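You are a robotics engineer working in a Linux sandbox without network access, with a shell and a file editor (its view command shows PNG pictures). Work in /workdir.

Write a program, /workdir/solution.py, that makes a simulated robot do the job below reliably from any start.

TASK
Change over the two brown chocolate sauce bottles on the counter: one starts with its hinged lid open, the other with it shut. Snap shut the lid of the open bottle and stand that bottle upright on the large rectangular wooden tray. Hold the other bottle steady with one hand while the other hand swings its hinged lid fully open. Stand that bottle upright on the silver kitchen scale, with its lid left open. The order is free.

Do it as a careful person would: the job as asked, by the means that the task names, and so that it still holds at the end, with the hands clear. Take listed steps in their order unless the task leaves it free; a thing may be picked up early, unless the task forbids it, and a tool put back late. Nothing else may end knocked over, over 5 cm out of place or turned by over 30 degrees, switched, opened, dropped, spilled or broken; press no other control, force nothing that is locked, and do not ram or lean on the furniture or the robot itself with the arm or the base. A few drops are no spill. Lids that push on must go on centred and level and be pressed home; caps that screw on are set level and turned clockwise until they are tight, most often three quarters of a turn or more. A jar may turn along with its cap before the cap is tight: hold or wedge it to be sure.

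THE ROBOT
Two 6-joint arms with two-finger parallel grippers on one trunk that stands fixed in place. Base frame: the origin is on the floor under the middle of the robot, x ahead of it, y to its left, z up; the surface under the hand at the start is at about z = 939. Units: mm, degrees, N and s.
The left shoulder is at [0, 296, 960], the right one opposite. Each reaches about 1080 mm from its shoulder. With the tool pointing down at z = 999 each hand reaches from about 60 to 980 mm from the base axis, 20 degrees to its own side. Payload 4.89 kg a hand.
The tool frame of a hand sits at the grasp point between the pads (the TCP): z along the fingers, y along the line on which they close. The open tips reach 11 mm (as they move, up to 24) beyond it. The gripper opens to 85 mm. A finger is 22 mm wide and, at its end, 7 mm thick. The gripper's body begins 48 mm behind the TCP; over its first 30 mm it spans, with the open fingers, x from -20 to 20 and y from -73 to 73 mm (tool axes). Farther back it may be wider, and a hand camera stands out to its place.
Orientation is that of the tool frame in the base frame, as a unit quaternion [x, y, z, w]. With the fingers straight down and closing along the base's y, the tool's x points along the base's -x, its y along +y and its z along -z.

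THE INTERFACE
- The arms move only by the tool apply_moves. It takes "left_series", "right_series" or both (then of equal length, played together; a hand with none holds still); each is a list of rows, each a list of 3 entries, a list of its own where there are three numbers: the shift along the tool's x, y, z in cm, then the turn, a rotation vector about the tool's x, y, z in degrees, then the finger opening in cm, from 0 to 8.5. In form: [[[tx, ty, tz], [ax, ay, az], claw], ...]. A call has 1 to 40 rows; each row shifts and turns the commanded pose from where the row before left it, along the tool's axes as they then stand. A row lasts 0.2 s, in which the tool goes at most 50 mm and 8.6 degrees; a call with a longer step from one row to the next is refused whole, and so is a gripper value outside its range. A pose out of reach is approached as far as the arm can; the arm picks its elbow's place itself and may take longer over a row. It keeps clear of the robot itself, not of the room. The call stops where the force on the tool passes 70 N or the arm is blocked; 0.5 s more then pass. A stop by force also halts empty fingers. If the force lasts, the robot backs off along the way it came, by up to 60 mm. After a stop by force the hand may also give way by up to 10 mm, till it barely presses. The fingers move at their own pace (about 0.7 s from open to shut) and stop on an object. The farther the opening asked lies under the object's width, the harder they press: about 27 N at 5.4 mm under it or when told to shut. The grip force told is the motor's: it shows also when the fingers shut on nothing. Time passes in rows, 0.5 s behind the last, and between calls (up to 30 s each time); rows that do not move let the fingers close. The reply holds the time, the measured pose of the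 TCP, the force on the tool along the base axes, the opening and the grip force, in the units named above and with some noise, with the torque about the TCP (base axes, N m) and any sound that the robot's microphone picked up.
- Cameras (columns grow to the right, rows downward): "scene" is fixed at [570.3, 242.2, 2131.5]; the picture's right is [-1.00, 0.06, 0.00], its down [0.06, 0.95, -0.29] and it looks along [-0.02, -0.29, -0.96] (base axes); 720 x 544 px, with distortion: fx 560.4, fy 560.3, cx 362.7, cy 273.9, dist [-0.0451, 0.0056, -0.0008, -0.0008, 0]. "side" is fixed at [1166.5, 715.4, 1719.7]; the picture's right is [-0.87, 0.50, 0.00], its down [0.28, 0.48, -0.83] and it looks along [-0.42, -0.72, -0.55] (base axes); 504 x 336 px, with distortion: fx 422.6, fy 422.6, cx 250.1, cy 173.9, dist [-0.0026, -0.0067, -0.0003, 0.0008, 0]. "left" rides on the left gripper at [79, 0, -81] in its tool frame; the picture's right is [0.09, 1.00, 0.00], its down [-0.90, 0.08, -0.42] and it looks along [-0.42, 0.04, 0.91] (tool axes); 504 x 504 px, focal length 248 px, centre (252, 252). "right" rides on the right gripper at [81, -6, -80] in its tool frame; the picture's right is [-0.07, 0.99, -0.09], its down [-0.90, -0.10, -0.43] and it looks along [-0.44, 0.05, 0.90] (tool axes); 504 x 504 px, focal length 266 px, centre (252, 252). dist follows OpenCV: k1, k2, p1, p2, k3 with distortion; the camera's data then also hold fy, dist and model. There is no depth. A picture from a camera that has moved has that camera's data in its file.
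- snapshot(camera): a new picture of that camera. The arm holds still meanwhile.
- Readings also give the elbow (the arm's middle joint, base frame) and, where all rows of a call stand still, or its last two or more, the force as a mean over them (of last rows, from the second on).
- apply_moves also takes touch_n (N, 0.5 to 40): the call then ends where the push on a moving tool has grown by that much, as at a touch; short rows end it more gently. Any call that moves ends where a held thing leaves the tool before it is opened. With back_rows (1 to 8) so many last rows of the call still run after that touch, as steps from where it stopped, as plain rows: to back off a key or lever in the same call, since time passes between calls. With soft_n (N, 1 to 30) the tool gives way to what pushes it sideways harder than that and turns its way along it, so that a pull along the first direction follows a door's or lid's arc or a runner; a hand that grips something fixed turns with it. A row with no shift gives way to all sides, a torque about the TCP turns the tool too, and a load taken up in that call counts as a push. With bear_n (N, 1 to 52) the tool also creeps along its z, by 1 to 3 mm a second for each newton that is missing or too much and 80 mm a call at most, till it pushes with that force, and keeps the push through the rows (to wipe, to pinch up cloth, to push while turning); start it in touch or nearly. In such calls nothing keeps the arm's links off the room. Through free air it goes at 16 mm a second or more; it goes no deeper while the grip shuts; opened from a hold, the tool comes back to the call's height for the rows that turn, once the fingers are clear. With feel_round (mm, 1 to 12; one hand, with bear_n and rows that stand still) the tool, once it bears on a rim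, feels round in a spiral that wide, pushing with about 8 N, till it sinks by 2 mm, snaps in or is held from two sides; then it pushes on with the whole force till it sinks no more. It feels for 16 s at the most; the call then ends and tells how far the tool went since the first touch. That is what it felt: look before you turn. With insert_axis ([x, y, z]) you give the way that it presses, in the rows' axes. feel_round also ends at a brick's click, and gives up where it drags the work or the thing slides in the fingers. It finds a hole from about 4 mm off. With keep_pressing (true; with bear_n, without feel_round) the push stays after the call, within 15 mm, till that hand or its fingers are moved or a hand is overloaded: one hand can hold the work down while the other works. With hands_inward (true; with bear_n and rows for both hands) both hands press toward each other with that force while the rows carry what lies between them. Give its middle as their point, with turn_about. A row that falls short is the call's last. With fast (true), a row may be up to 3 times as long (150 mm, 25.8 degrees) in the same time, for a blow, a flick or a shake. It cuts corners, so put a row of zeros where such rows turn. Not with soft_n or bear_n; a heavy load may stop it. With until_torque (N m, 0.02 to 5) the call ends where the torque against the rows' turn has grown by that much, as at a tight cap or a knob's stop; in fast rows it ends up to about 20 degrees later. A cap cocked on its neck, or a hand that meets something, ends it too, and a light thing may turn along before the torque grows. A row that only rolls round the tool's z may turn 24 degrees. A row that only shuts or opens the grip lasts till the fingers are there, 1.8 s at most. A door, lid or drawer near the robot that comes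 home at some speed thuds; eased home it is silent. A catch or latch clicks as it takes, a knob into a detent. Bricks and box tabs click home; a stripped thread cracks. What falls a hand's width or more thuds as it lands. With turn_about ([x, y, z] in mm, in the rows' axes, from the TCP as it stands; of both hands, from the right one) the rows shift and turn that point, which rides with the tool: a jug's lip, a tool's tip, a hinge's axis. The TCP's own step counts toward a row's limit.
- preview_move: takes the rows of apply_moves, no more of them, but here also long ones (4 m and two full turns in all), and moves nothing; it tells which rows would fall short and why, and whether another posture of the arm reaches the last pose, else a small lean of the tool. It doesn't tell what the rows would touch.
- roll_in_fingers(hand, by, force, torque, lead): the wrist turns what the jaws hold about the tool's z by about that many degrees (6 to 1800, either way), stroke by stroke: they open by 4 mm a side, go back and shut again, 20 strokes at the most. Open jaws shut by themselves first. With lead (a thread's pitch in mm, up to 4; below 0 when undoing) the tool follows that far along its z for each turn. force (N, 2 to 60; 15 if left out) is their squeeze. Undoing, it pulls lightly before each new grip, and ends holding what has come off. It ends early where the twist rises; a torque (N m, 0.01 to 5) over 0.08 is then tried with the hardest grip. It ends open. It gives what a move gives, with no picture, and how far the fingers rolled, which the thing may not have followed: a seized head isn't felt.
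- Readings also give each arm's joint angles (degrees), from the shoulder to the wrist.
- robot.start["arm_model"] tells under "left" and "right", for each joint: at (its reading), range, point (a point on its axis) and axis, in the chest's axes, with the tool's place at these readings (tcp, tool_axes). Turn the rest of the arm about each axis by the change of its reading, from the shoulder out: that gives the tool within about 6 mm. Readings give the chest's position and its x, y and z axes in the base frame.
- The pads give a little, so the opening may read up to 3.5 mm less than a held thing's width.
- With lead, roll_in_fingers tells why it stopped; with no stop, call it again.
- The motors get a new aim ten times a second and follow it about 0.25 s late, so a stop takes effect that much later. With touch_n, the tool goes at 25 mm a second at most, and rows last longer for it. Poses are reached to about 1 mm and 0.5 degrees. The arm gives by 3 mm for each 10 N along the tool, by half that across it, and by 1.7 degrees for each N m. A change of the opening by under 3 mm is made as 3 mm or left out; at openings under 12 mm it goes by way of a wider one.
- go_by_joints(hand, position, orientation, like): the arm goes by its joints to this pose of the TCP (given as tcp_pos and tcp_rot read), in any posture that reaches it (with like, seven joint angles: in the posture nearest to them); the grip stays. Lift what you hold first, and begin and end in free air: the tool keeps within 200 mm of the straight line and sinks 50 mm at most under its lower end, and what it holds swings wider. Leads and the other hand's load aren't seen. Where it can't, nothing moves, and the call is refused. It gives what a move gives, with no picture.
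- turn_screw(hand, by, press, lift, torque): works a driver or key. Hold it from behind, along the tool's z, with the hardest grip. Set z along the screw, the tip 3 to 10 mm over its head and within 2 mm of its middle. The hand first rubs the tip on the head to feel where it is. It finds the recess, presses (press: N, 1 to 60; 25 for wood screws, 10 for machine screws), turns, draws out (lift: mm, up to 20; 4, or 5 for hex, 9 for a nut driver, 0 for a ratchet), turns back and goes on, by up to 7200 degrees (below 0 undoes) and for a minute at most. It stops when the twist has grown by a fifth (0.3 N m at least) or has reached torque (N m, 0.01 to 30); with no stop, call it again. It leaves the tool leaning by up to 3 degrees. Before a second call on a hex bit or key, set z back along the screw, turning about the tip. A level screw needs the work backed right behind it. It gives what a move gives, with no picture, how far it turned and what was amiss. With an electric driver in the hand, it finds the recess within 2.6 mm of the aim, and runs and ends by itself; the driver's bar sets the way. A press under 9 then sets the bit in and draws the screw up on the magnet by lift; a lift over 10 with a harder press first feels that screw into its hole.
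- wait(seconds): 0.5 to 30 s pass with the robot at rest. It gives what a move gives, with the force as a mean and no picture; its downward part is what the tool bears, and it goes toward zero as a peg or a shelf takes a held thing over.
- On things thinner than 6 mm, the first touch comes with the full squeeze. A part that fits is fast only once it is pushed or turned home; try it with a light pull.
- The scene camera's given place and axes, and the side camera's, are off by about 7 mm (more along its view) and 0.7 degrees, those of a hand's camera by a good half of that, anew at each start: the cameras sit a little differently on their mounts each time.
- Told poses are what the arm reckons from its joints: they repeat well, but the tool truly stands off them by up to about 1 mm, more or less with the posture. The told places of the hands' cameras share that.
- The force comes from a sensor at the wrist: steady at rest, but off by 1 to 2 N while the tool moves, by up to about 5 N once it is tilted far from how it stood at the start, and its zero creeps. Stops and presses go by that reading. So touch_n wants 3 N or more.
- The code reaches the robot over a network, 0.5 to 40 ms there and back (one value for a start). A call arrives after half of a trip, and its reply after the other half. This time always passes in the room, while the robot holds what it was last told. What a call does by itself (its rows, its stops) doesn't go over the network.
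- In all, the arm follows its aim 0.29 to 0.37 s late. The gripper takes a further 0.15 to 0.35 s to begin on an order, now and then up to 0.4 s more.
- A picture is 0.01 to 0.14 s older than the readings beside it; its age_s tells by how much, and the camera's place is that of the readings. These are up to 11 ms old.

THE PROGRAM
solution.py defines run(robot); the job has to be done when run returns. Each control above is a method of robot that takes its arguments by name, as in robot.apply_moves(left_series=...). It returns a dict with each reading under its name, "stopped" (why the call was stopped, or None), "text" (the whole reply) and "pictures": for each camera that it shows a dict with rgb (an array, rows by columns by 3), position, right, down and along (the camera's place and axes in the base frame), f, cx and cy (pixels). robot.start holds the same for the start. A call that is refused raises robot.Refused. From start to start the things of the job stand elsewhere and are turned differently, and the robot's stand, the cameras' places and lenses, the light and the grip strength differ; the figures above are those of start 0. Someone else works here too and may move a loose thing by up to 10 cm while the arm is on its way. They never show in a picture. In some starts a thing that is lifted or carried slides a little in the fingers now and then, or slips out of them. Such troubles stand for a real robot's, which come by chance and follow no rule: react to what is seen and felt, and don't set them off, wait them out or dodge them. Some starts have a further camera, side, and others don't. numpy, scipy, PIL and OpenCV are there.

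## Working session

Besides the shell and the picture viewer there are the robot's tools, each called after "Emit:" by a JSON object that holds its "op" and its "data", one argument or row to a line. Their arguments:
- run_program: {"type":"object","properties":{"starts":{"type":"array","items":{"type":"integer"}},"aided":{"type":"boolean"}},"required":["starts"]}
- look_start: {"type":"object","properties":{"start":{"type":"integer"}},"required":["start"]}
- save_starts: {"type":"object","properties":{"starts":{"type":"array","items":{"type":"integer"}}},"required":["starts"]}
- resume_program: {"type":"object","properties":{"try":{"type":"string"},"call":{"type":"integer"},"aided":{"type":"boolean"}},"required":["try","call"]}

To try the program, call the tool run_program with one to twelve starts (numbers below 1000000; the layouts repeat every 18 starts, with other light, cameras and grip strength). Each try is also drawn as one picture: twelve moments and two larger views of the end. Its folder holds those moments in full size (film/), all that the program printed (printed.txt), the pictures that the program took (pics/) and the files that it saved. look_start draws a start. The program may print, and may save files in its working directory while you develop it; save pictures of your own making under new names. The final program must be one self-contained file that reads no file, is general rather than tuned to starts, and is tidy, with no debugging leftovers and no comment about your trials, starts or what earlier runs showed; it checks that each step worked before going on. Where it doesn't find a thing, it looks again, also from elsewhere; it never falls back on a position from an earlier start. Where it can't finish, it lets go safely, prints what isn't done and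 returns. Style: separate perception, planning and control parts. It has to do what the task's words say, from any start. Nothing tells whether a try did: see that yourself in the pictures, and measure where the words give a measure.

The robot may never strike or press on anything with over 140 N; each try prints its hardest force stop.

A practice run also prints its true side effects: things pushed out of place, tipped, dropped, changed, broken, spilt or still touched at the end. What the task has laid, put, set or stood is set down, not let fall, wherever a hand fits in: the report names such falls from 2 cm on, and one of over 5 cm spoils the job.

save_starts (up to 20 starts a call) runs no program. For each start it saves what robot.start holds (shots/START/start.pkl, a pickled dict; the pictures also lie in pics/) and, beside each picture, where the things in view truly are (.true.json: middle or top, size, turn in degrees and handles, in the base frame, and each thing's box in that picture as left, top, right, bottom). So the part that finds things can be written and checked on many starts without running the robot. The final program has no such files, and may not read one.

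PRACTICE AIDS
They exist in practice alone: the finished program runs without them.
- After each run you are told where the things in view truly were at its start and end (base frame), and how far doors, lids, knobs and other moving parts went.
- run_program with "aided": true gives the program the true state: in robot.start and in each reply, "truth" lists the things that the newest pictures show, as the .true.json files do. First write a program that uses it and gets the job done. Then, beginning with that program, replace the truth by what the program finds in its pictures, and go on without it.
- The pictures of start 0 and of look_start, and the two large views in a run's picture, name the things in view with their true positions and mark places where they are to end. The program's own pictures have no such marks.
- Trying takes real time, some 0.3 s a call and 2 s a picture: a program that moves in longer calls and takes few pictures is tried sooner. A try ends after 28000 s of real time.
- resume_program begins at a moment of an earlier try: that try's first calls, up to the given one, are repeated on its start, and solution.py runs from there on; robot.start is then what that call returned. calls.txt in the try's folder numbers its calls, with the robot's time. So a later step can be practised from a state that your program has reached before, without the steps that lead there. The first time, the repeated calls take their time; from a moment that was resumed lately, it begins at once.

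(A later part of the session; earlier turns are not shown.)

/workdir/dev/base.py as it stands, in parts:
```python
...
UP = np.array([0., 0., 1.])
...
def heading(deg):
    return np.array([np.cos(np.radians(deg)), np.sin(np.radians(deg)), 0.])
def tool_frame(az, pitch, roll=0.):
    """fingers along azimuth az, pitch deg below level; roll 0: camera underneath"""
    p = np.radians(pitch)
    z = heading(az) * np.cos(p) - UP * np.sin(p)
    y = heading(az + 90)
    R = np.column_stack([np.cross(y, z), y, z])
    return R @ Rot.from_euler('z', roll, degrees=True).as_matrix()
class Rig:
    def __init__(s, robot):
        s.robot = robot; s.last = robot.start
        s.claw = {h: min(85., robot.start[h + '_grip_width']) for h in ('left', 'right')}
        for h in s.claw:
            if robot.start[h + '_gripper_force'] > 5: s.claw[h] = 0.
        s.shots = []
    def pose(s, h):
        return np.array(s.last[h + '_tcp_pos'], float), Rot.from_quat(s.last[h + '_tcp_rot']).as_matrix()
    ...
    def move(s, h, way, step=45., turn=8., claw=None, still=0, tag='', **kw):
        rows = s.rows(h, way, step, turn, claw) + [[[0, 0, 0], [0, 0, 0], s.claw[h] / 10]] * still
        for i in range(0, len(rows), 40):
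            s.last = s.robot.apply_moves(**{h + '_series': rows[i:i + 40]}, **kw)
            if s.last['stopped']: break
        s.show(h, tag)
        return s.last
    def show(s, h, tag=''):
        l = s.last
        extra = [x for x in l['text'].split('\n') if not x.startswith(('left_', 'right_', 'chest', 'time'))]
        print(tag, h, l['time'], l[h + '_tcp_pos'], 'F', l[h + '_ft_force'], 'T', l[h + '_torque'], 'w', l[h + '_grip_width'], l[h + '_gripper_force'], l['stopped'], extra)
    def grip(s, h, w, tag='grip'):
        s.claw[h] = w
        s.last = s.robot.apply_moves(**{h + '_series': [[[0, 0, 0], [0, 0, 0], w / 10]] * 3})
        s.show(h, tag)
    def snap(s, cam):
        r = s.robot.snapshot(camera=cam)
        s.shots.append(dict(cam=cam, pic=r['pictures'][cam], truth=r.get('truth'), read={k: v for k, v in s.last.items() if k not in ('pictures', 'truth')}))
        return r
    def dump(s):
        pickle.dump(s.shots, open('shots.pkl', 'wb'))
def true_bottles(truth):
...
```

Emit:
{"op": "run_program", "data": {
  "starts": [1],
  "aided": true
}}

```text
start 1: the program ran to its end; ended at 34 s after 38 calls; force stops 0; side effects: none; picture: runs/002_start1/film.png
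truly, at the start (base frame, mm): second chocolate sauce bottle flip lid middle [644.0, -148.0, 1118.0], turned to 140.4 degrees (shut 0.0, open 150.0); chocolate sauce bottle middle [651.0, -112.0, 1023.0], turned 169.0 degrees; wooden tray middle [1007.0, 65.0, 971.0], turned -172.0 degrees; chocolate sauce bottle middle [655.0, 53.0, 1023.0], turned 169.0 degrees; chocolate sauce bottle flip lid middle [655.0, 53.0, 1111.0], turned to -0.0 degrees (shut 0.0, open 150.0); kitchen scale pan top [692.0, 360.0, 958.0], turned -85.0 degrees; kitchen scale tare button middle [594.0, 297.0, 959.0], slid to -0.0 (shut 0.0, open 2.0)
truly, at the end (base frame, mm): second chocolate sauce bottle flip lid middle [644.0, -148.0, 1118.0], turned to 140.4 degrees (shut 0.0, open 150.0); chocolate sauce bottle middle [651.0, -112.0, 1023.0], turned 169.0 degrees; wooden tray middle [1007.0, 65.0, 971.0], turned -172.0 degrees; chocolate sauce bottle middle [655.0, 53.0, 1023.0], turned 169.0 degrees; chocolate sauce bottle flip lid middle [655.0, 53.0, 1111.0], turned to -0.0 degrees (shut 0.0, open 150.0); kitchen scale pan top [692.0, 360.0, 958.0], turned -85.0 degrees; kitchen scale tare button middle [594.0, 297.0, 959.0], slid to -0.0 (shut 0.0, open 2.0)
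truly, parts that move: second chocolate sauce bottle flip lid turns from 0 (shut) to 150 (open) degrees: 140.4 at the start, 140.4 to 140.4 on the way, 140.4 at the end; chocolate sauce bottle flip lid turns from 0 (shut) to 150 (open) degrees: -0 at the start, -0 to -0 on the way, -0 at the end; kitchen scale tare button slides from 0 (shut) to 2 (open) mm: -0 at the start, -0 to -0 on the way, -0 at the end; top counter chest drawer slides from 0 (shut) to 475 (open) mm: 0 at the start, 0 to 0 on the way, 0 at the end
ow a turn about the tool's z of: [150.0, -190.0]"]
 left 19.0 [655.0, 52.7, 1226.6] F [0.3, -0.5, 0.0] T [0.06, 0.03, -0.01] w 85.2 0.2 None ["left joints allow a turn about the tool's z of: [190.0, -150.0]"]
time: 19.0
left_tcp_pos: [655.0, 52.7, 1226.6]
left_tcp_rot: [-0.001, 1.0, 0.0, 0.001]
left_ft_force: [0.3, -0.5, 0.0]
left_torque: [0.06, 0.03, -0.01]
left_grip_width: 85.2
left_gripper_force: 0.2
left_joint angles: [20.6, 31.6, 0.0, 36.5, 68.1, 90.1, 20.7]
left_elbow: [265.9, 335.1, 1322.0]
right_tcp_pos: [348.5, -170.4, 1301.4]
right_tcp_rot: [0.002, 1.0, 0.0, 0.0]
right_ft_force: [0.2, 0.0, 0.3]
right_torque: [0.01, 0.03, 0.01]
right_grip_width: 85.2
right_gripper_force: 0.1
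right_joint angles: [20.3, -13.1, 0.0, 77.5, 64.4, 90.0, 20.4]
right_elbow: [-33.0, -447.0, 1374.0]
left joints allow a turn about the tool's z of: [190.0, -150.0]
chest position: [-0.1, 0.1, 960.0]
chest axes: [[1.0, -0.0001, 0.0002], [0.0001, 1.0, 0.0], [-0.0002, 0.0, 1.0]] []
taken
 left 20.0 [685.1, 53.2, 1150.8] F [-0.2, -0.5, 0.7] T [0.06, -0.03, 0.0] w 85.2 0.0 None ["left joints allow a turn about the tool's z of: [190.0, -150.0]"]
 left 22.5 [605.5, 63.4, 1110.9] F [-1.3, -0.8, -2.9] T [0.03, -0.45, 0.16] w 85.2 0.1 None ["left joints allow a turn about the tool's z of: [180.0, -160.0]"]
[25.3, 7.8, 0.0, 111.3, 168.3, 100.5, 9.1]
 left 23.5 [655.3, 52.4, 1111.0] F [-1.7, -0.8, -2.4] T [0.08, -0.45, 0.16] w 85.2 0.2 None ["left joints allow a turn about the tool's z of: [180.0, -160.0]"]
 left 24.9 [586.7, 67.0, 1060.9] F [-0.8, -0.7, -3.2] T [0.04, -0.43, 0.15] w 85.2 0.1 None ["left joints allow a turn about the tool's z of: [180.0, -160.0]"]
 left 26.4 [586.3, 65.9, 1196.0] F [-1.0, -0.4, -3.8] T [0.0, -0.52, 0.09] w 85.2 0.0 None ["left joints allow a turn about the tool's z of: [180.0, -160.0]"]
 left 28.6 [626.3, 95.0, 1110.5] F [-0.4, -2.7, -2.0] T [0.17, -0.19, 0.21] w 85.2 0.1 None ["left joints allow a turn about the tool's z of: [130.0, -210.0]"]
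[4.7, 6.0, 0.0, 110.7, 153.4, 53.6, -39.0]
 left 29.9 [616.4, 110.9, 1061.2] F [-0.6, -2.7, -1.5] T [0.2, -0.18, 0.22] w 85.2 0.2 None ["left joints allow a turn about the tool's z of: [130.0, -210.0]"]
 left 31.1 [616.4, 111.0, 1196.5] F [-0.8, -2.6, -2.3] T [0.11, -0.25, 0.22] w 85.2 0.0 None ["left joints allow a turn about the tool's z of: [130.0, -210.0]"]
 left 34.0 [356.5, 154.5, 1301.4] F [0.0, -0.2, -0.1] T [0.03, 0.0, 0.0] w 85.2 0.1 None ["left joints allow a turn about the tool's z of: [190.0, -150.0]"]
```

```bash
cd /workdir; ls runs/002_start1 runs/002_start1/pics; cat > dev/mont.py <<'EOF'
import sys, cv2, numpy as np
def mont(ims, cols, out, labels=None):
    h=max(i.shape[0] for i in ims); w=max(i.shape[1] for i in ims)
    rows=(len(ims)+cols-1)//cols
    M=np.zeros((rows*h,cols*w,3),np.uint8)
    for k,i in enumerate(ims):
        y,x=k//cols*h,k%cols*w
        M[y:y+i.shape[0],x:x+i.shape[1]]=i
        if labels: cv2.putText(M,labels[k],(x+4,y+16),0,0.5,(0,255,255),1)
    cv2.imwrite(out,M)
if __name__=='__main__':
    cols=int(sys.argv[1]); fs=sys.argv[3:]
    mont([cv2.imread(f) for f in fs],cols,sys.argv[2],[f.split('/')[-1] for f in fs])
EOF
python3 dev/mont.py 4 v/a.png $(ls runs/002_start1/pics/*_{left,right}.png | grep -v /000_ | sort)
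```

```text
runs/002_start1:
calls.txt
film
film.png
pics
printed.txt
shots.pkl
solution.py

runs/002_start1/pics:
000_left.json
000_left.png
000_right.json
000_right.png
000_scene.json
000_scene.png
000_side.json
000_side.png
002_right.json
002_right.png
004_right.json
004_right.png
007_right.json
007_right.png
009_right.json
009_right.png
011_right.json
011_right.png
015_right.json
015_right.png
017_right.json
017_right.png
019_scene.json
019_scene.png
020_side.json
020_side.png
023_left.json
023_left.png
026_left.json
026_left.png
028_left.json
028_left.png
030_left.json
030_left.png
032_left.json
032_left.png
036_left.json
036_left.png
038_left.json
038_left.png
040_scene.json
040_scene.png
041_side.json
041_side.png
```

View /workdir/v/a.png

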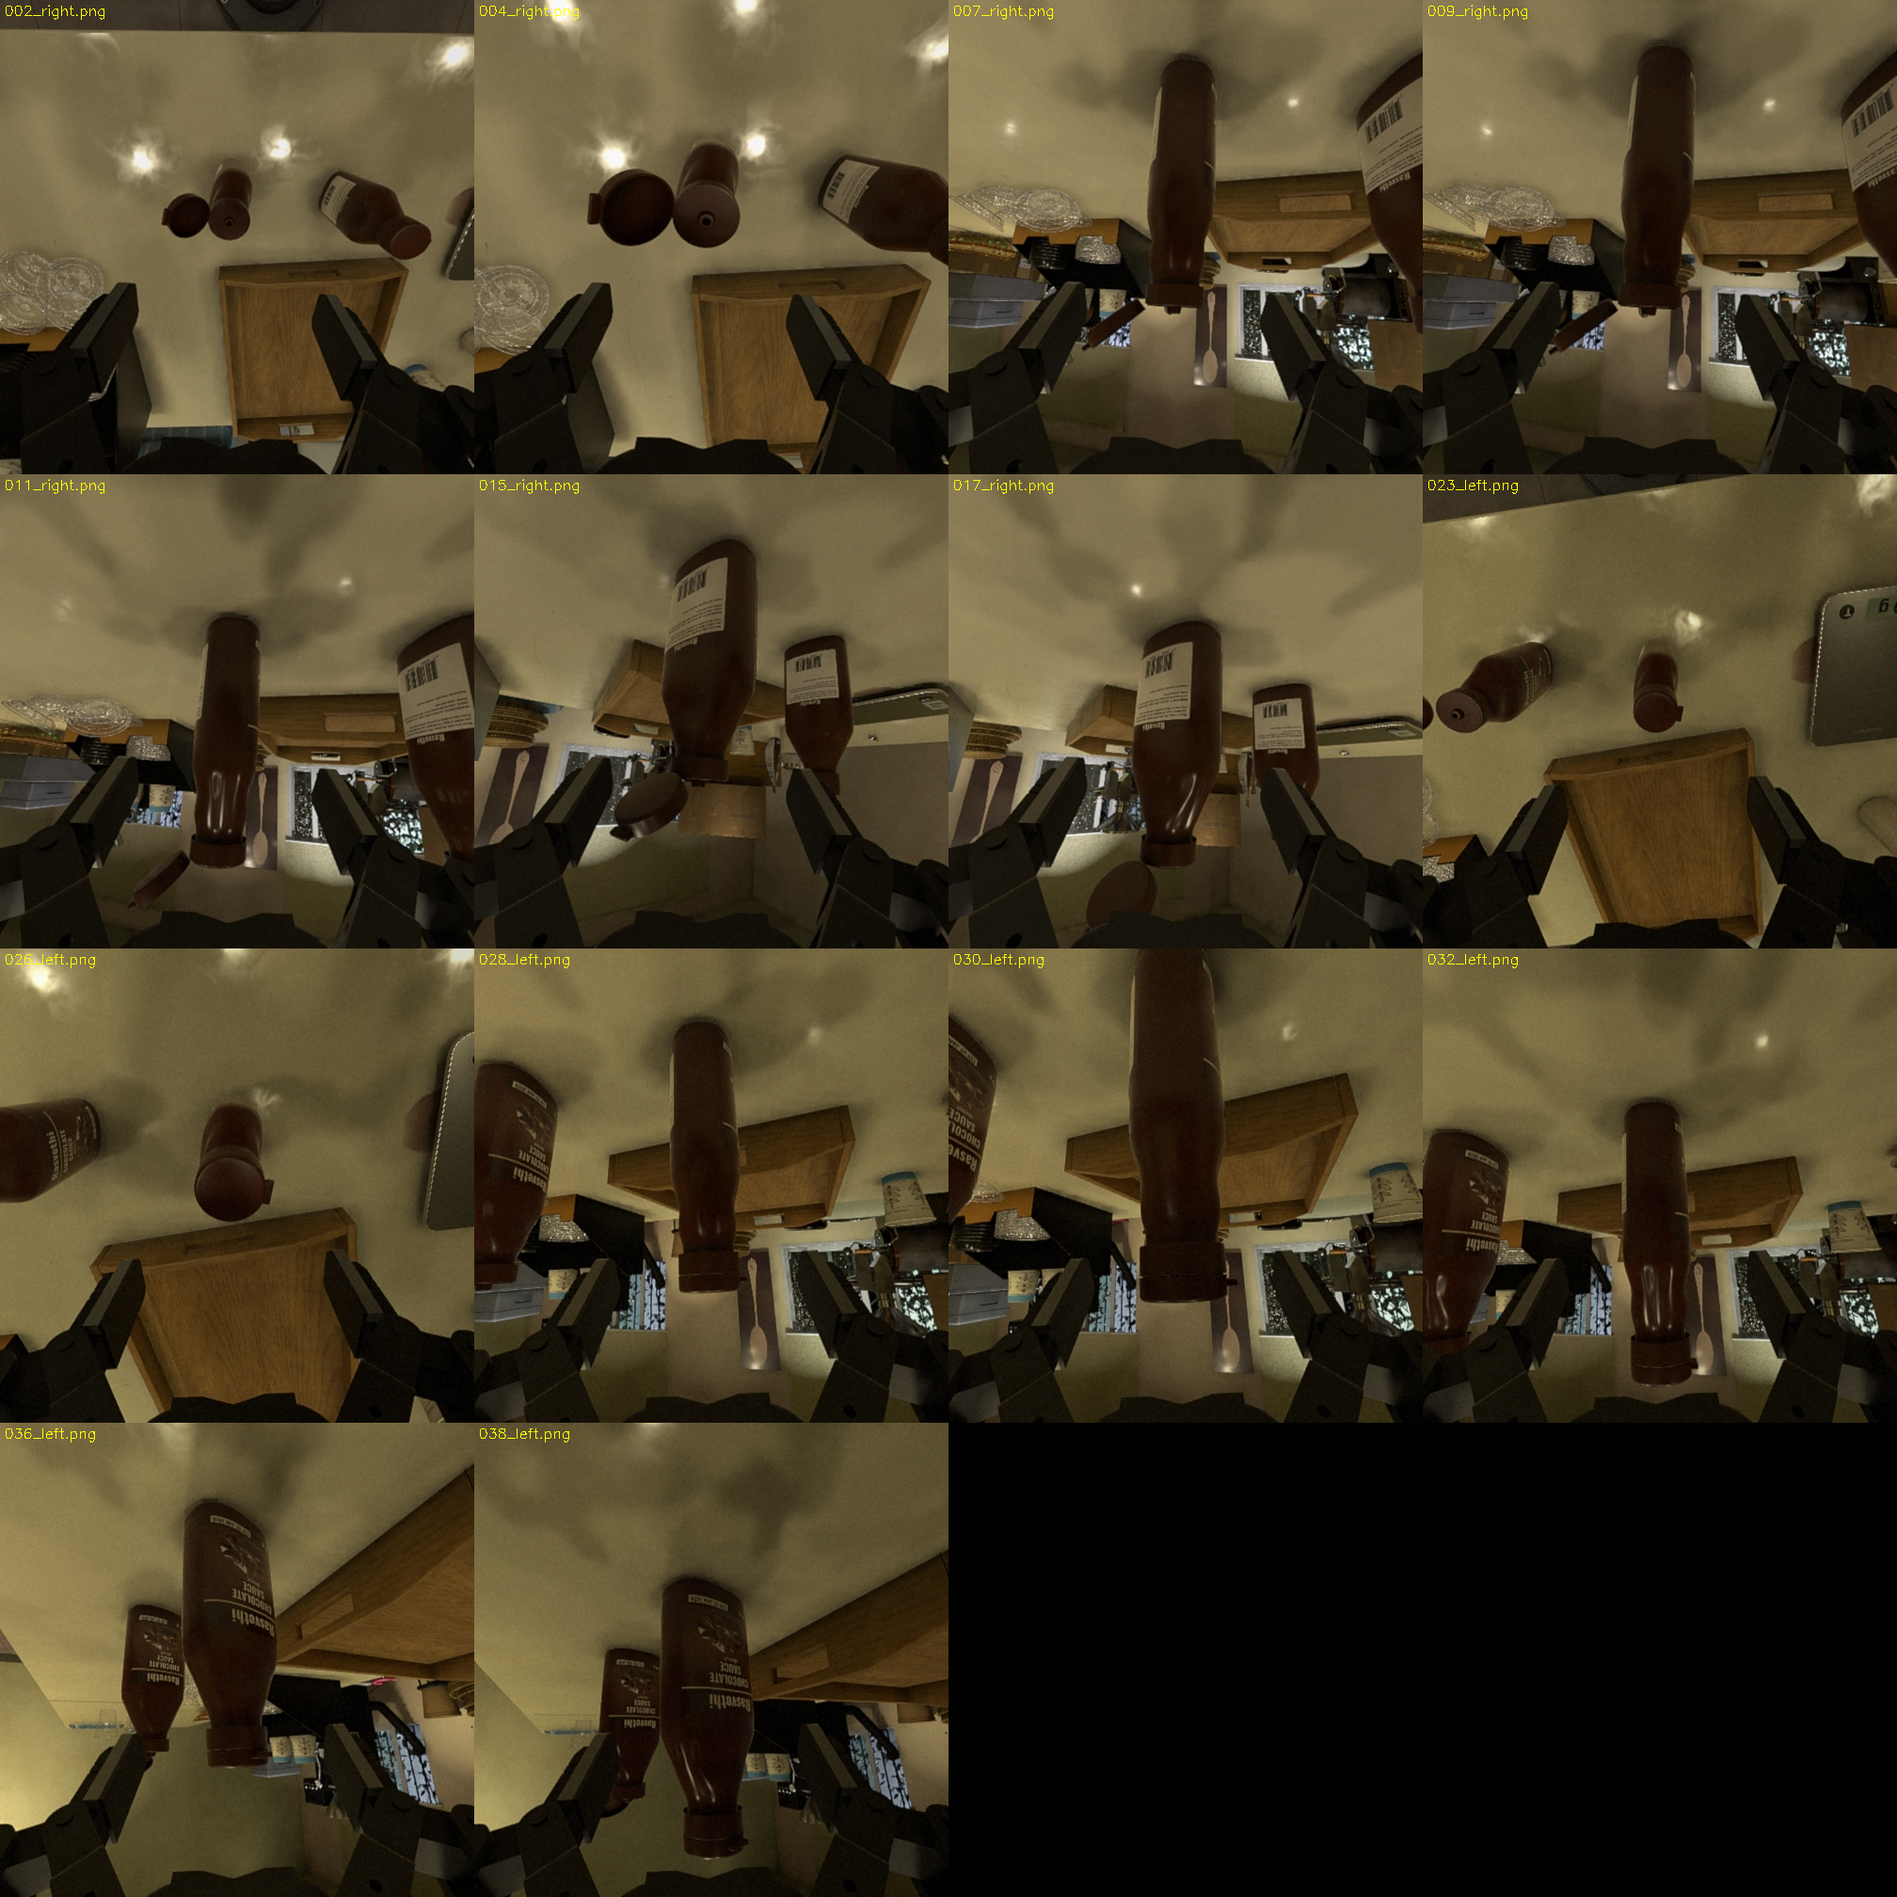

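```bash
cd /workdir; cat > dev/rect.py <<'EOF'
import pickle, numpy as np, cv2, sys
sys.path.insert(0,'/workdir/dev')
from base import *
from mont import mont
def proj(pic,P):
    d=P-pic['position']; z=d@pic['along']
    return np.stack([pic['f']*(d@pic['right'])/z+pic['cx'],pic['f']*(d@pic['down'])/z+pic['cy']],-1)
def rect(pic,o,u,v,ur,vr,s,grid=10,gamma=0.5):
    U,V=np.meshgrid(np.arange(ur[0],ur[1],1/s),np.arange(vr[1],vr[0],-1/s))
    uv=proj(pic,o+U[...,None]*u+V[...,None]*v).astype(np.float32)-0.5
    im=cv2.remap(pic['rgb'][...,::-1].copy(),uv[...,0],uv[...,1],cv2.INTER_CUBIC)
    im=(255*(im/255.)**gamma).astype(np.uint8)
    ov=im.copy()
    for a in range(int(np.ceil(ur[0]/grid))*grid,ur[1],grid):
        x=int((a-ur[0])*s); cv2.line(ov,(x,0),(x,im.shape[0]),(0,255,0),1); cv2.putText(im,str(a),(x,10),0,0.35,(255,255,255))
    for a in range(int(np.ceil(vr[0]/grid))*grid,vr[1],grid):
        y=int((vr[1]-a)*s); cv2.line(ov,(0,y),(im.shape[1],y),(0,255,0),1); cv2.putText(im,str(a),(0,y),0,0.35,(255,255,255))
    return cv2.addWeighted(im,0.8,ov,0.2,0)
if __name__=='__main__':
    S=pickle.load(open('runs/002_start1/shots.pkl','rb'))
    for i,s in enumerate(S): print(i,s['cam'],s['pic']['position'],s['pic']['f'])
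    A=np.array([651,-112,940.4]); B=np.array([655,53,940.4])
    ims=[rect(S[3]['pic'],A,heading(79),UP,(-60,40),(-10,200),4),rect(S[13]['pic'],B,heading(79),UP,(-50,50),(-10,200),4),
     rect(S[6]['pic'],B,heading(-11),UP,(-50,50),(-10,200),4),rect(S[15]['pic'],A,heading(-11),UP,(-50,50),(-10,200),4)]
    mont(ims,4,'v/a.png')
    ims=[rect(S[3]['pic'],A,heading(79),UP,(-60,25),(145,200),9,5),rect(S[12]['pic'],B,heading(79),UP,(-40,40),(140,195),9,5),
       rect(S[1]['pic'],A+UP*166,heading(79),heading(169),(-60,25),(-27,28),9,5),rect(S[10]['pic'],B+UP*170,heading(79),heading(169),(-40,40),(-27,28),9,5)]
    mont(ims,2,'v/b.png')
EOF
python3 dev/rect.py
```

```text
0 right [ 576.4 -114.5 1303.6] 253.8
1 right [ 607.2 -114.2 1229.3] 253.8
2 right [ 495.4  -84.7 1102.8] 253.8
3 right [ 505.9  -86.8 1104. ] 253.8
4 right [ 476.2  -79.8 1053.6] 253.8
5 right [ 523.5 -203.8 1103.4] 253.8
6 right [ 506.6 -215.7 1053.9] 253.8
7 scene [ 805.2  240.5 2170.4] 650.9
8 side [1373.3 1148.5 1853. ] 440.1
9 left [ 571.4   58.8 1306.2] 288.1
10 left [ 601.5   59.3 1230.3] 288.1
11 left [ 494.3   92.  1098. ] 288.1
12 left [ 543.6   80.  1098.3] 288.1
13 left [ 475.2   94.4 1047.8] 288.1
14 left [ 567.1  193.4 1097.8] 288.1
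15 left [ 557.3  209.3 1048.2] 288.1
16 scene [ 805.2  240.5 2170.4] 650.9
17 side [1373.3 1148.5 1853. ] 440.1
```

View /workdir/v/a.png

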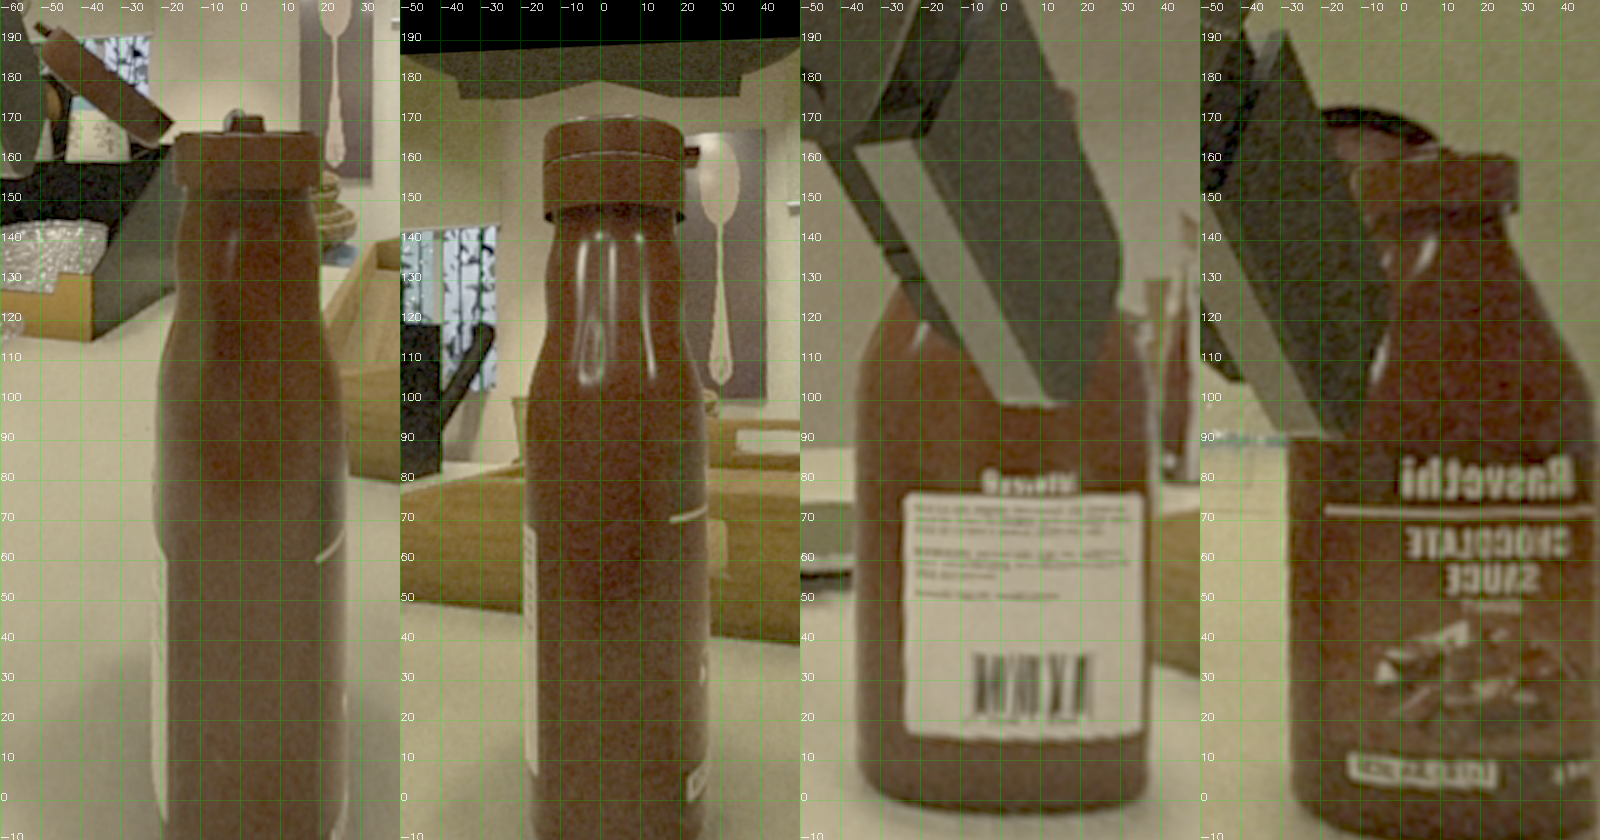

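View /workdir/v/b.png

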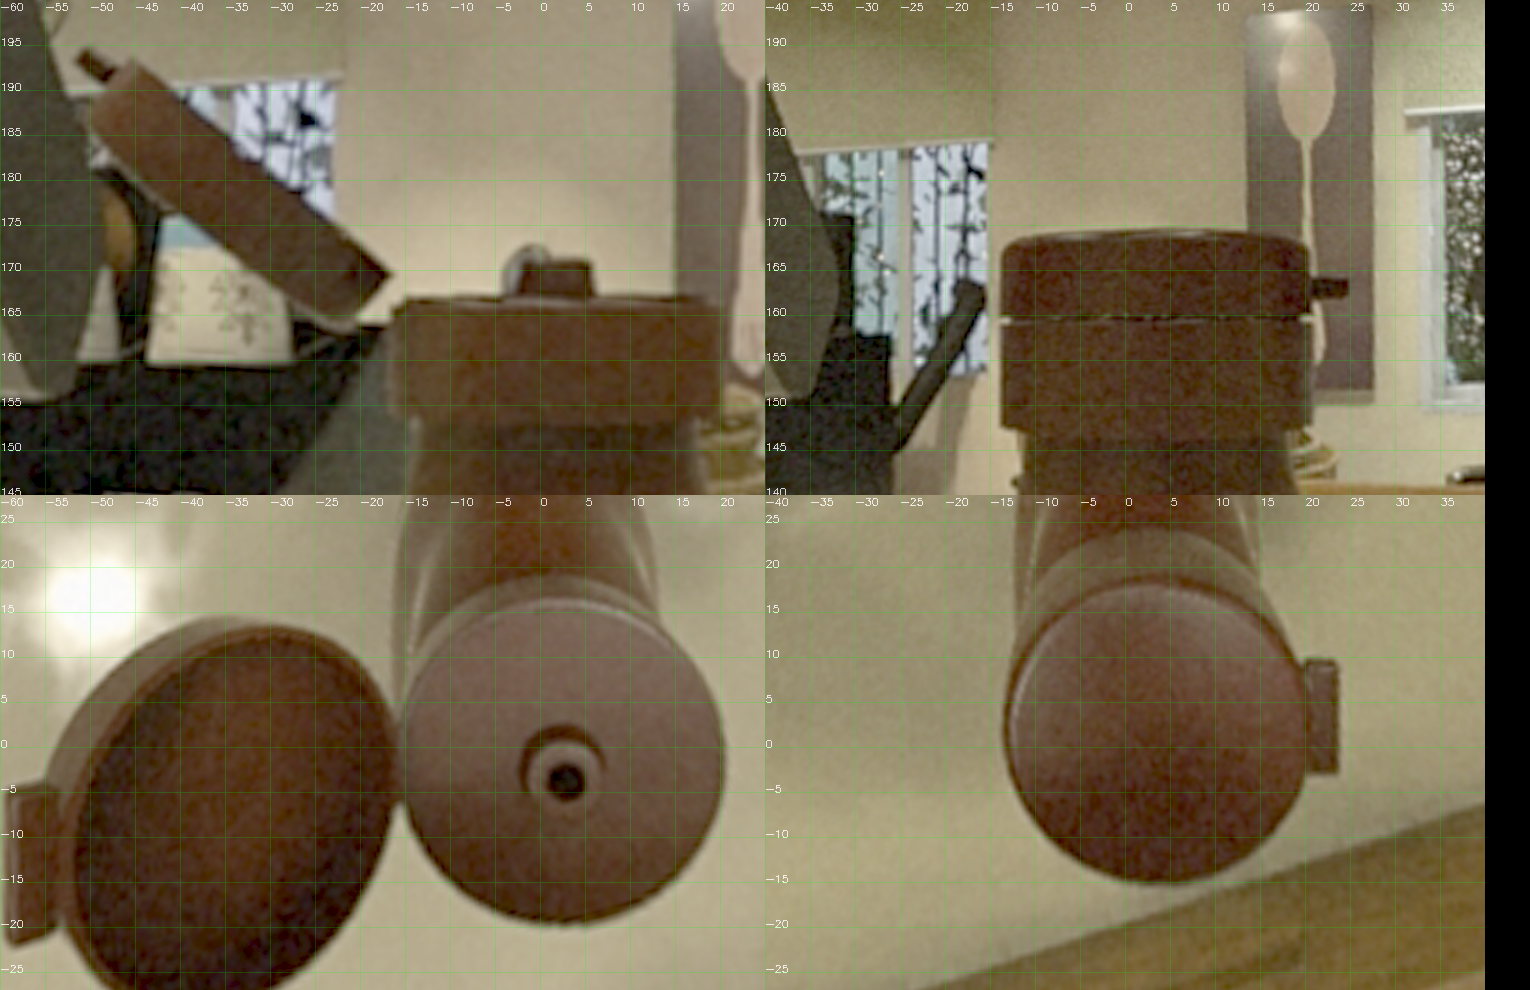

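```bash
cd /workdir/dev; sed -i "s/not x.startswith(('left_', 'right_', 'chest', 'time'))/not x.startswith(('left_', 'right_', 'chest', 'time', 'left joints', 'right joints'))/" base.py
cat > e2.py <<'EOF'
def tell(r, k):
    t = r.snap('scene')['truth']; b = true_bottles(t).get(k)
    if b is None and 'side' in r.robot.start['pictures']:
        b = true_bottles(r.snap('side')['truth']).get(k)
    print('   TRUE', None if b is None else (b['c'], b['yaw'], 'lid', b['lid'], 'tilt', b['tilt'], b['pivot'])); return b
def wrap(a): return (a + 180) % 360 - 180
def run(robot):
    r = Rig(robot)
    B = true_bottles(robot.start['truth']); print(B)
    b = B['shut']; foot = np.array([b['c'][0], b['c'][1], b['z']])
    d = foot - b['pivot']; front = np.degrees(np.arctan2(d[1], d[0]))
    front = min((b['yaw'] + 90, b['yaw'] - 90), key=lambda a: abs(wrap(a - front)))
    L = 45.
    turn = wrap(L + 180 - front)
    az = min((wrap(front), wrap(front + 180)), key=lambda a: abs(a + turn / 2 + 25))
    h = 'left'
    R = tool_frame(az, 90)
    r.move(h, [(foot + UP * 260, R), (foot + UP * 172, R)], claw=65)
    r.grip(h, 0); tell(r, 'shut')
    r.move(h, [(foot + UP * 187, R)], step=10, still=3, tag='lift'); tell(r, 'shut')
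    spot = np.array([560., 40., foot[2]])
    R = tool_frame(az + turn, 90)
    r.move(h, [((foot + spot) / 2 + UP * 187, tool_frame(az + turn / 2, 90)), (spot + UP * 187, R)], tag='carry'); tell(r, 'shut')
    r.move(h, [(spot + UP * 165, R)], step=3, touch_n=4, tag='down'); tell(r, 'shut')
    r.grip(h, 65); b = tell(r, 'shut')
    spot[:2] = b['c'][:2]
    r.move(h, [(spot + UP * 250, R)])
    H = tool_frame(L - 90, 45); g = spot + UP * 88 - heading(L - 90) * 12
    r.move(h, [(spot + UP * 250 - heading(L - 90) * 90, H), (g - heading(L - 90) * 70 + UP * 20, H)], claw=85)
    r.snap('left')
    r.move(h, [(g, H)], step=15, still=2); tell(r, 'shut')
    r.grip(h, 0); tell(r, 'shut'); r.snap('left')
    h = 'right'; P = 40.
    R = tool_frame(L, P)
    edge = R @ np.array([-11, 0, 24.])
    at = lambda a, z: spot + heading(L) * a + UP * z - edge
    r.move(h, [(at(-70, 230), R), (at(-50, 160), R)], claw=0, still=3); r.snap('right')
    r.move(h, [(at(-28, 160), R)], still=2); r.snap('right')
    r.move(h, [(at(-10, 160), R)], step=1, touch_n=3, tag='touch cap'); r.show('left')
    p, Q = r.pose(h); e = p + Q @ np.array([-11, 0, 24.]) - spot; a0 = e @ heading(L); print('edge at', a0, e[2]); tell(r, 'shut')
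    r.dump()
EOF
cat base.py e2.py > ../solution.py
```

```text
(no output)
```

Emit:
{"op": "run_program", "data": {
  "starts": [7],
  "aided": true
}}

```text
start 7: the program ran to its end; ended at 31 s after 25 calls; force stops 0; side effects: syrup bottle is still touched; picture: runs/003_start7/film.png
truly, at the start (base frame, mm): second chocolate sauce bottle flip lid middle [681.0, -237.0, 1111.0], turned to 143.0 degrees (shut 0.0, open 150.0); chocolate sauce bottle middle [675.0, -201.0, 1018.0], turned -171.0 degrees; wooden tray middle [959.0, -208.0, 966.0], turned 177.0 degrees; chocolate sauce bottle middle [535.0, 15.0, 1018.0], turned 70.0 degrees; chocolate sauce bottle flip lid middle [535.0, 15.0, 1105.0], turned to -0.0 degrees (shut 0.0, open 150.0); kitchen scale pan top [689.0, 246.0, 953.0], turned -93.0 degrees; kitchen scale tare button middle [583.0, 195.0, 954.0], slid to -0.0 (shut 0.0, open 2.0); kitchen scale middle [671.0, 246.0, 944.0], turned -93.0 degrees
truly, at the end (base frame, mm): second chocolate sauce bottle flip lid middle [681.0, -237.0, 1111.0], turned to 143.0 degrees (shut 0.0, open 150.0); chocolate sauce bottle middle [675.0, -201.0, 1018.0], turned -171.0 degrees; wooden tray middle [959.0, -208.0, 966.0], turned 177.0 degrees; chocolate sauce bottle middle [560.0, 41.0, 1018.0], turned -44.0 degrees; chocolate sauce bottle flip lid middle [560.0, 42.0, 1106.0], turned to -0.0 degrees (shut 0.0, open 150.0); kitchen scale pan top [689.0, 246.0, 953.0], turned -93.0 degrees; kitchen scale tare button middle [583.0, 195.0, 954.0], slid to -0.0 (shut 0.0, open 2.0); kitchen scale middle [671.0, 246.0, 944.0], turned -93.0 degrees; sugar pourer middle [935.0, 282.0, 1002.0], turned -34.0 degrees
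truly, parts that move: second chocolate sauce bottle flip lid turns from 0 (shut) to 150 (open) degrees: 143 at the start, 143 to 143 on the way, 143 at the end; chocolate sauce bottle flip lid turns from 0 (shut) to 150 (open) degrees: -0 at the start, -0 to -0 on the way, -0 at the end; kitchen scale tare button slides from 0 (shut) to 2 (open) mm: -0 at the start, -0 to -0 on the way, -0 at the end
3.,   54., 1117.]))
down left 12.1 [560.3, 39.9, 1107.5] F [-0.8, -0.7, -2.5] T [0.11, -0.07, 0.01] w 37.6 24.5 stopped in row 8 (left hand): the force on the tool changed by as much as was asked; the commanded pose now lies on the row's line, as far along as the tool got ["stopped in row 8 (left hand): the force on the tool changed by as much as was asked; the commanded pose now lies on the row's line, as far along as the tool got"]
   TRUE (array([ 560.,   40., 1018.]), -45.0, 'lid', -0.0, 'tilt', 0, array([ 573.,   53., 1102.]))
grip left 13.8 [560.3, 39.9, 1107.5] F [-0.7, -0.5, 0.6] T [0.09, -0.09, 0.01] w 64.8 0.1 None []
   TRUE (array([ 560.,   41., 1018.]), -45.0, 'lid', -0.0, 'tilt', 0, array([ 573.,   54., 1102.]))
 left 14.8 [559.0, 41.2, 1185.0] F [0.3, -0.6, -0.1] T [0.1, 0.04, -0.01] w 64.8 0.0 None []
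 left 18.9 [502.3, 99.3, 1043.6] F [-3.1, 3.0, -0.6] T [-0.41, -0.3, 0.06] w 84.8 0.1 None []
 left 21.0 [551.0, 50.1, 1022.5] F [-3.6, 3.0, -1.3] T [-0.45, -0.4, 0.09] w 84.8 0.0 None []
   TRUE (array([ 560.,   41., 1018.]), -45.0, 'lid', -0.0, 'tilt', 0, array([ 573.,   54., 1102.]))
grip left 23.1 [551.8, 49.8, 1022.8] F [-2.9, 2.8, -1.0] T [-0.39, -0.34, 0.04] w 45.5 25.5 None []
   TRUE (array([ 560.,   41., 1018.]), -44.0, 'lid', -0.0, 'tilt', 0, array([ 573.,   55., 1102.]))
 right 26.6 [506.0, -12.7, 1101.7] F [-1.7, -0.1, 0.6] T [-0.1, -0.1, -0.13] w 0.0 19.2 None []
 right 27.9 [522.5, 4.1, 1102.5] F [-2.0, -0.2, 0.0] T [-0.04, -0.16, -0.14] w 0.0 20.2 None []
touch cap right 31.1 [529.7, 10.5, 1101.8] F [-2.6, -0.3, -0.1] T [-0.04, -0.2, -0.16] w 0.0 19.6 stopped in row 13 (right hand): the force on the tool changed by as much as was asked; the commanded pose now lies on the row's line, as far along as the tool got ["stopped in row 13 (right hand): the force on the tool changed by as much as was asked; the commanded pose now lies on the row's line, as far along as the tool got"]
 left 31.1 [552.1, 50.0, 1022.9] F [-2.2, 2.9, -1.3] T [-0.41, -0.28, 0.04] w 45.5 24.7 stopped in row 13 (right hand): the force on the tool changed by as much as was asked; the commanded pose now lies on the row's line, as far along as the tool got ["stopped in row 13 (right hand): the force on the tool changed by as much as was asked; the commanded pose now lies on the row's line, as far along as the tool got"]
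edge at -17.50546066247905 159.9130962504678
   TRUE (array([ 560.,   41., 1018.]), -44.0, 'lid', -0.0, 'tilt', 0, array([ 574.,   55., 1102.]))
```

```bash
cd /workdir; head -12 runs/003_start7/printed.txt | cut -c1-200; tail -5 runs/003_start7/calls.txt | cut -c1-200; ls runs/003_start7/film; python3 dev/mont.py 4 v/a.png $(ls runs/003_start7/pics/*_{left,right}.png | grep -v /000_ | sort)
```

```text
{'open': {'c': array([ 675., -201., 1018.]), 'yaw': -171.0, 'z': 935.0, 'lid': 143.0, 'pivot': array([ 678., -220., 1102.]), 'tilt': 0}, 'shut': {'c': array([ 535.,   15., 1018.]), 'yaw': 70.0, 'z': 9
 left 2.1 [534.9, 14.4, 1107.3] F [0.1, -0.5, 0.9] T [0.09, 0.02, 0.0] w 65.2 0.1 None []
grip left 4.3 [535.1, 15.0, 1107.3] F [0.0, -0.3, 1.0] T [0.1, -0.01, 0.0] w 37.6 24.5 None []
   TRUE (array([ 535.,   15., 1018.]), 70.0, 'lid', -0.0, 'tilt', 0, array([ 517.,   21., 1102.]))
lift left 6.0 [534.9, 14.8, 1121.4] F [0.6, -0.3, -4.1] T [0.04, 0.08, -0.02] w 37.6 24.3 None []
   TRUE (array([ 536.,   16., 1032.]), 70.0, 'lid', -0.0, 'tilt', 1, array([ 517.,   21., 1116.]))
carry left 9.9 [559.4, 40.5, 1121.9] F [-0.5, -0.2, -4.0] T [0.03, -0.06, -0.02] w 37.6 24.6 None []
   TRUE (array([ 559.,   40., 1033.]), -45.0, 'lid', -0.0, 'tilt', 0, array([ 573.,   54., 1117.]))
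down left 12.1 [560.3, 39.9, 1107.5] F [-0.8, -0.7, -2.5] T [0.11, -0.07, 0.01] w 37.6 24.5 stopped in row 8 (left hand): the force on the tool changed by as much as was asked; the commanded pose now 
   TRUE (array([ 560.,   40., 1018.]), -45.0, 'lid', -0.0, 'tilt', 0, array([ 573.,   53., 1102.]))
grip left 13.8 [560.3, 39.9, 1107.5] F [-0.7, -0.5, 0.6] T [0.09, -0.09, 0.01] w 64.8 0.1 None []
   TRUE (array([ 560.,   41., 1018.]), -45.0, 'lid', -0.0, 'tilt', 0, array([ 573.,   54., 1102.]))
21 26.6 s snapshot
22 27.9 s apply_moves
23 27.9 s snapshot
24 31.1 s apply_moves
25 31.1 s snapshot
00_0s.png
01_4s.png
02_6s.png
03_10s.png
04_12s.png
05_14s.png
06_19s.png
07_21s.png
08_23s.png
09_31s.png
10_31s.png
11_31s.png
```

View /workdir/runs/003_start7/film.png

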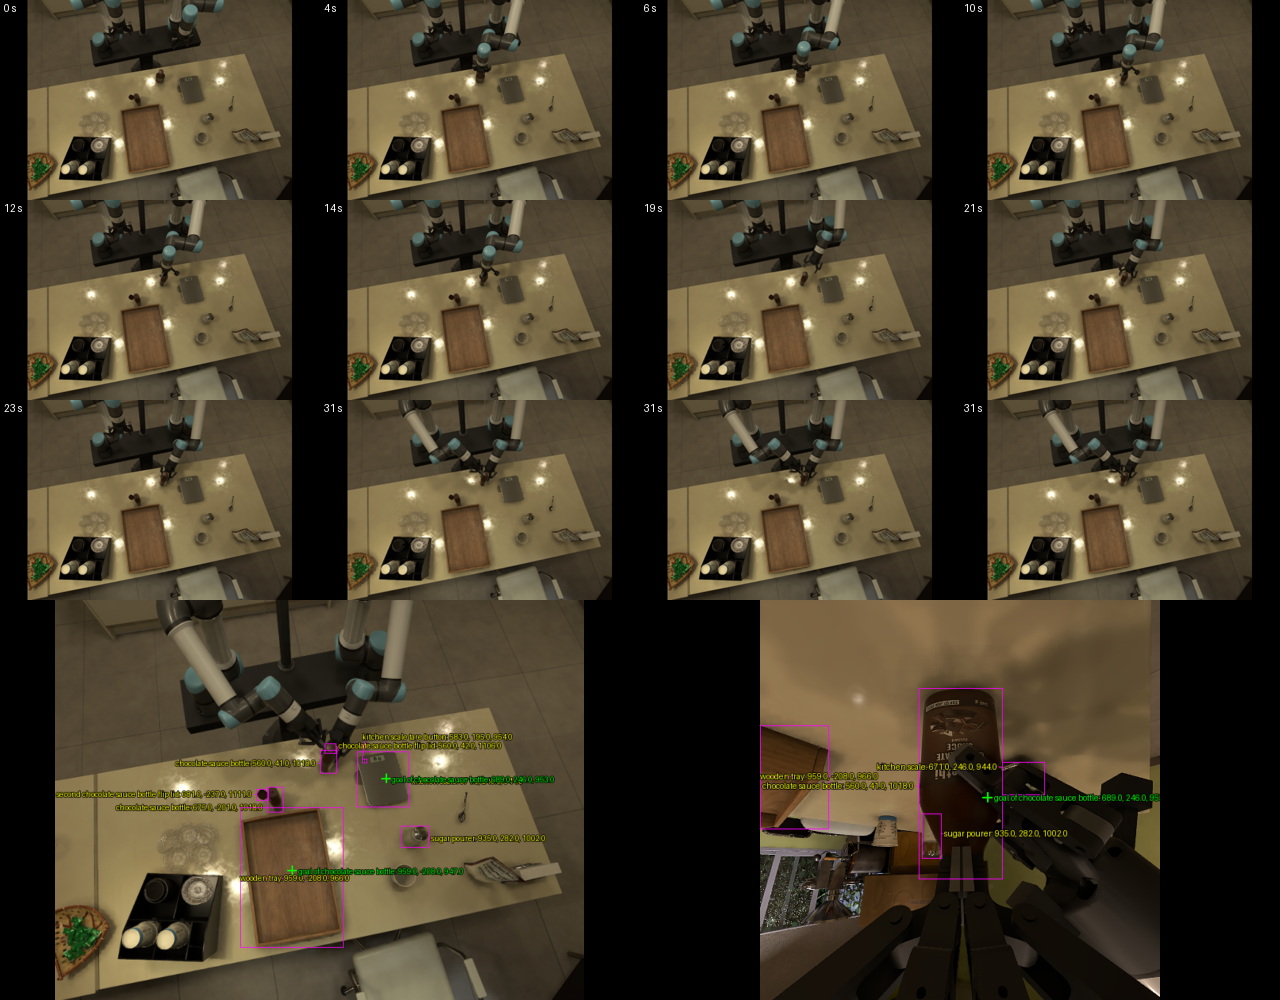

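View /workdir/v/a.png

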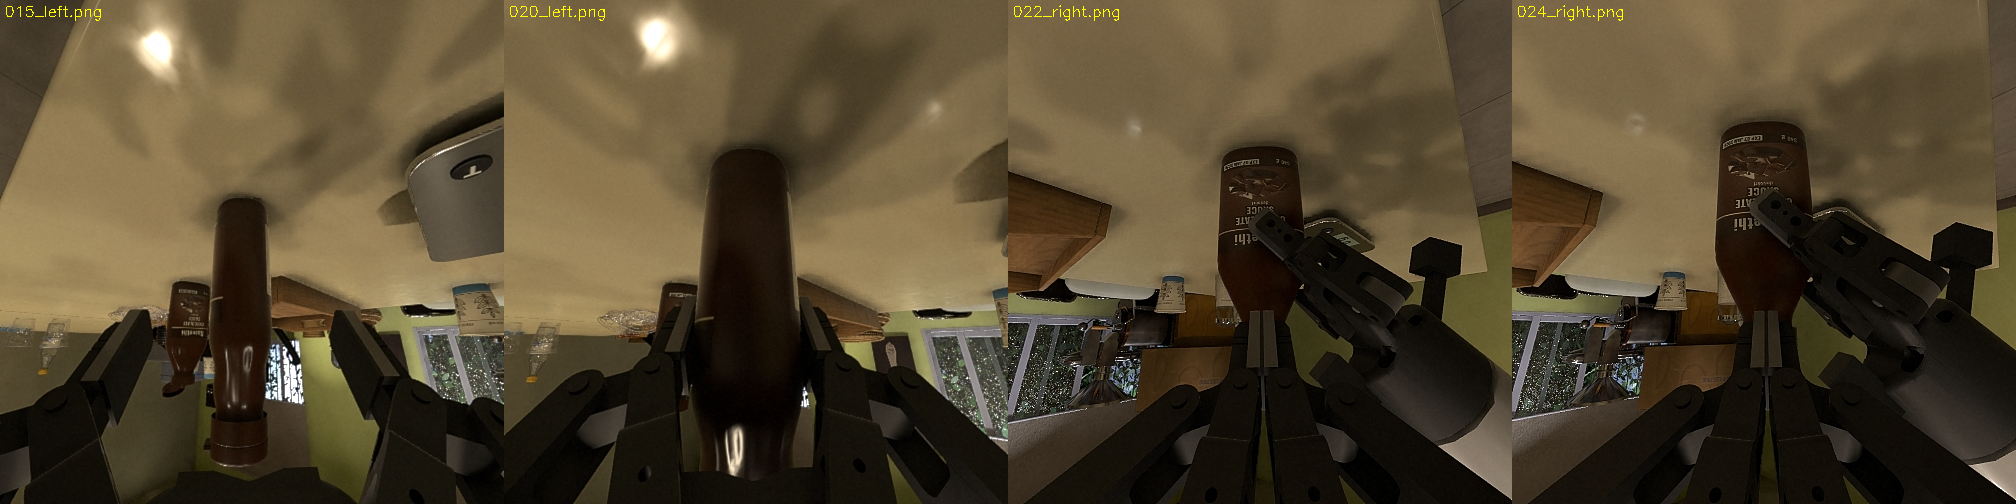

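```bash
cd /workdir/dev; python3 - <<'EOF'
s=open('base.py').read()
s=s.replace("l['stopped'], extra)","(l['stopped'] or '')[:75], [e for e in extra if e != l['stopped']])")
s+='''
def tell(r, k):
    t = r.snap('scene')['truth']; b = true_bottles(t).get(k)
    for cam in ('side', 'right', 'left'):
        if b is None and cam in r.robot.start.get('pictures', {}) or b is None and cam != 'side':
            b = true_bottles(r.snap(cam)['truth']).get(k)
    print('   TRUE', None if b is None else (b['c'].tolist(), b['yaw'], 'lid', b['lid'], 'tilt', b['tilt'], b['pivot'].tolist())); return b
def wrap(a): return (a + 180) % 360 - 180
'''
open('base.py','w').write(s)
EOF
cat > e3.py <<'EOF'
def run(robot):
    r = Rig(robot)
    print(list(robot.start))
    if 'left_tcp_pos' not in robot.start: pass
    L = 45.; h = 'right'; P = 40.
    spot = np.array([560., 41., 935.])
    R = tool_frame(L, P)
    edge = R @ np.array([-11, 0, 24.])
    at = lambda a, z: spot + heading(L) * a + UP * z - edge
    def where():
        p, Q = r.pose(h); e = p + Q @ np.array([-11, 0, 24.]) - spot; print('      edge', round(e @ heading(L), 1), round(e[2], 1), 'hold F', r.last['left_ft_force'])
    for a, z in ((-18.5, 163), (-18.5, 165), (-18.5, 167), (-18.5, 169), (-18.5, 171), (-18.5, 174), (-18, 178), (-15, 184), (-5, 190), (10, 192), (25, 192), (40, 190), (45, 188)):
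        r.move(h, [(at(a, z), R)], step=2, still=2); where()
        if z > 170: tell(r, 'shut')
    r.move(h, [(at(20, 230), R), (at(-60, 230), R)]); tell(r, 'shut'); r.snap('right')
EOF
sed -i "s/s.robot = robot; s.last = robot.start/s.robot = robot; s.last = robot.start if 'left_tcp_pos' in robot.start else robot.wait(seconds=0.5)/; s/min(85., robot.start\[/min(85., s.last[/; s/if robot.start\[h + '_gripper_force'\]/if s.last[h + '_gripper_force']/" base.py
cat base.py e3.py > ../solution.py
```

```text
(no output)
```

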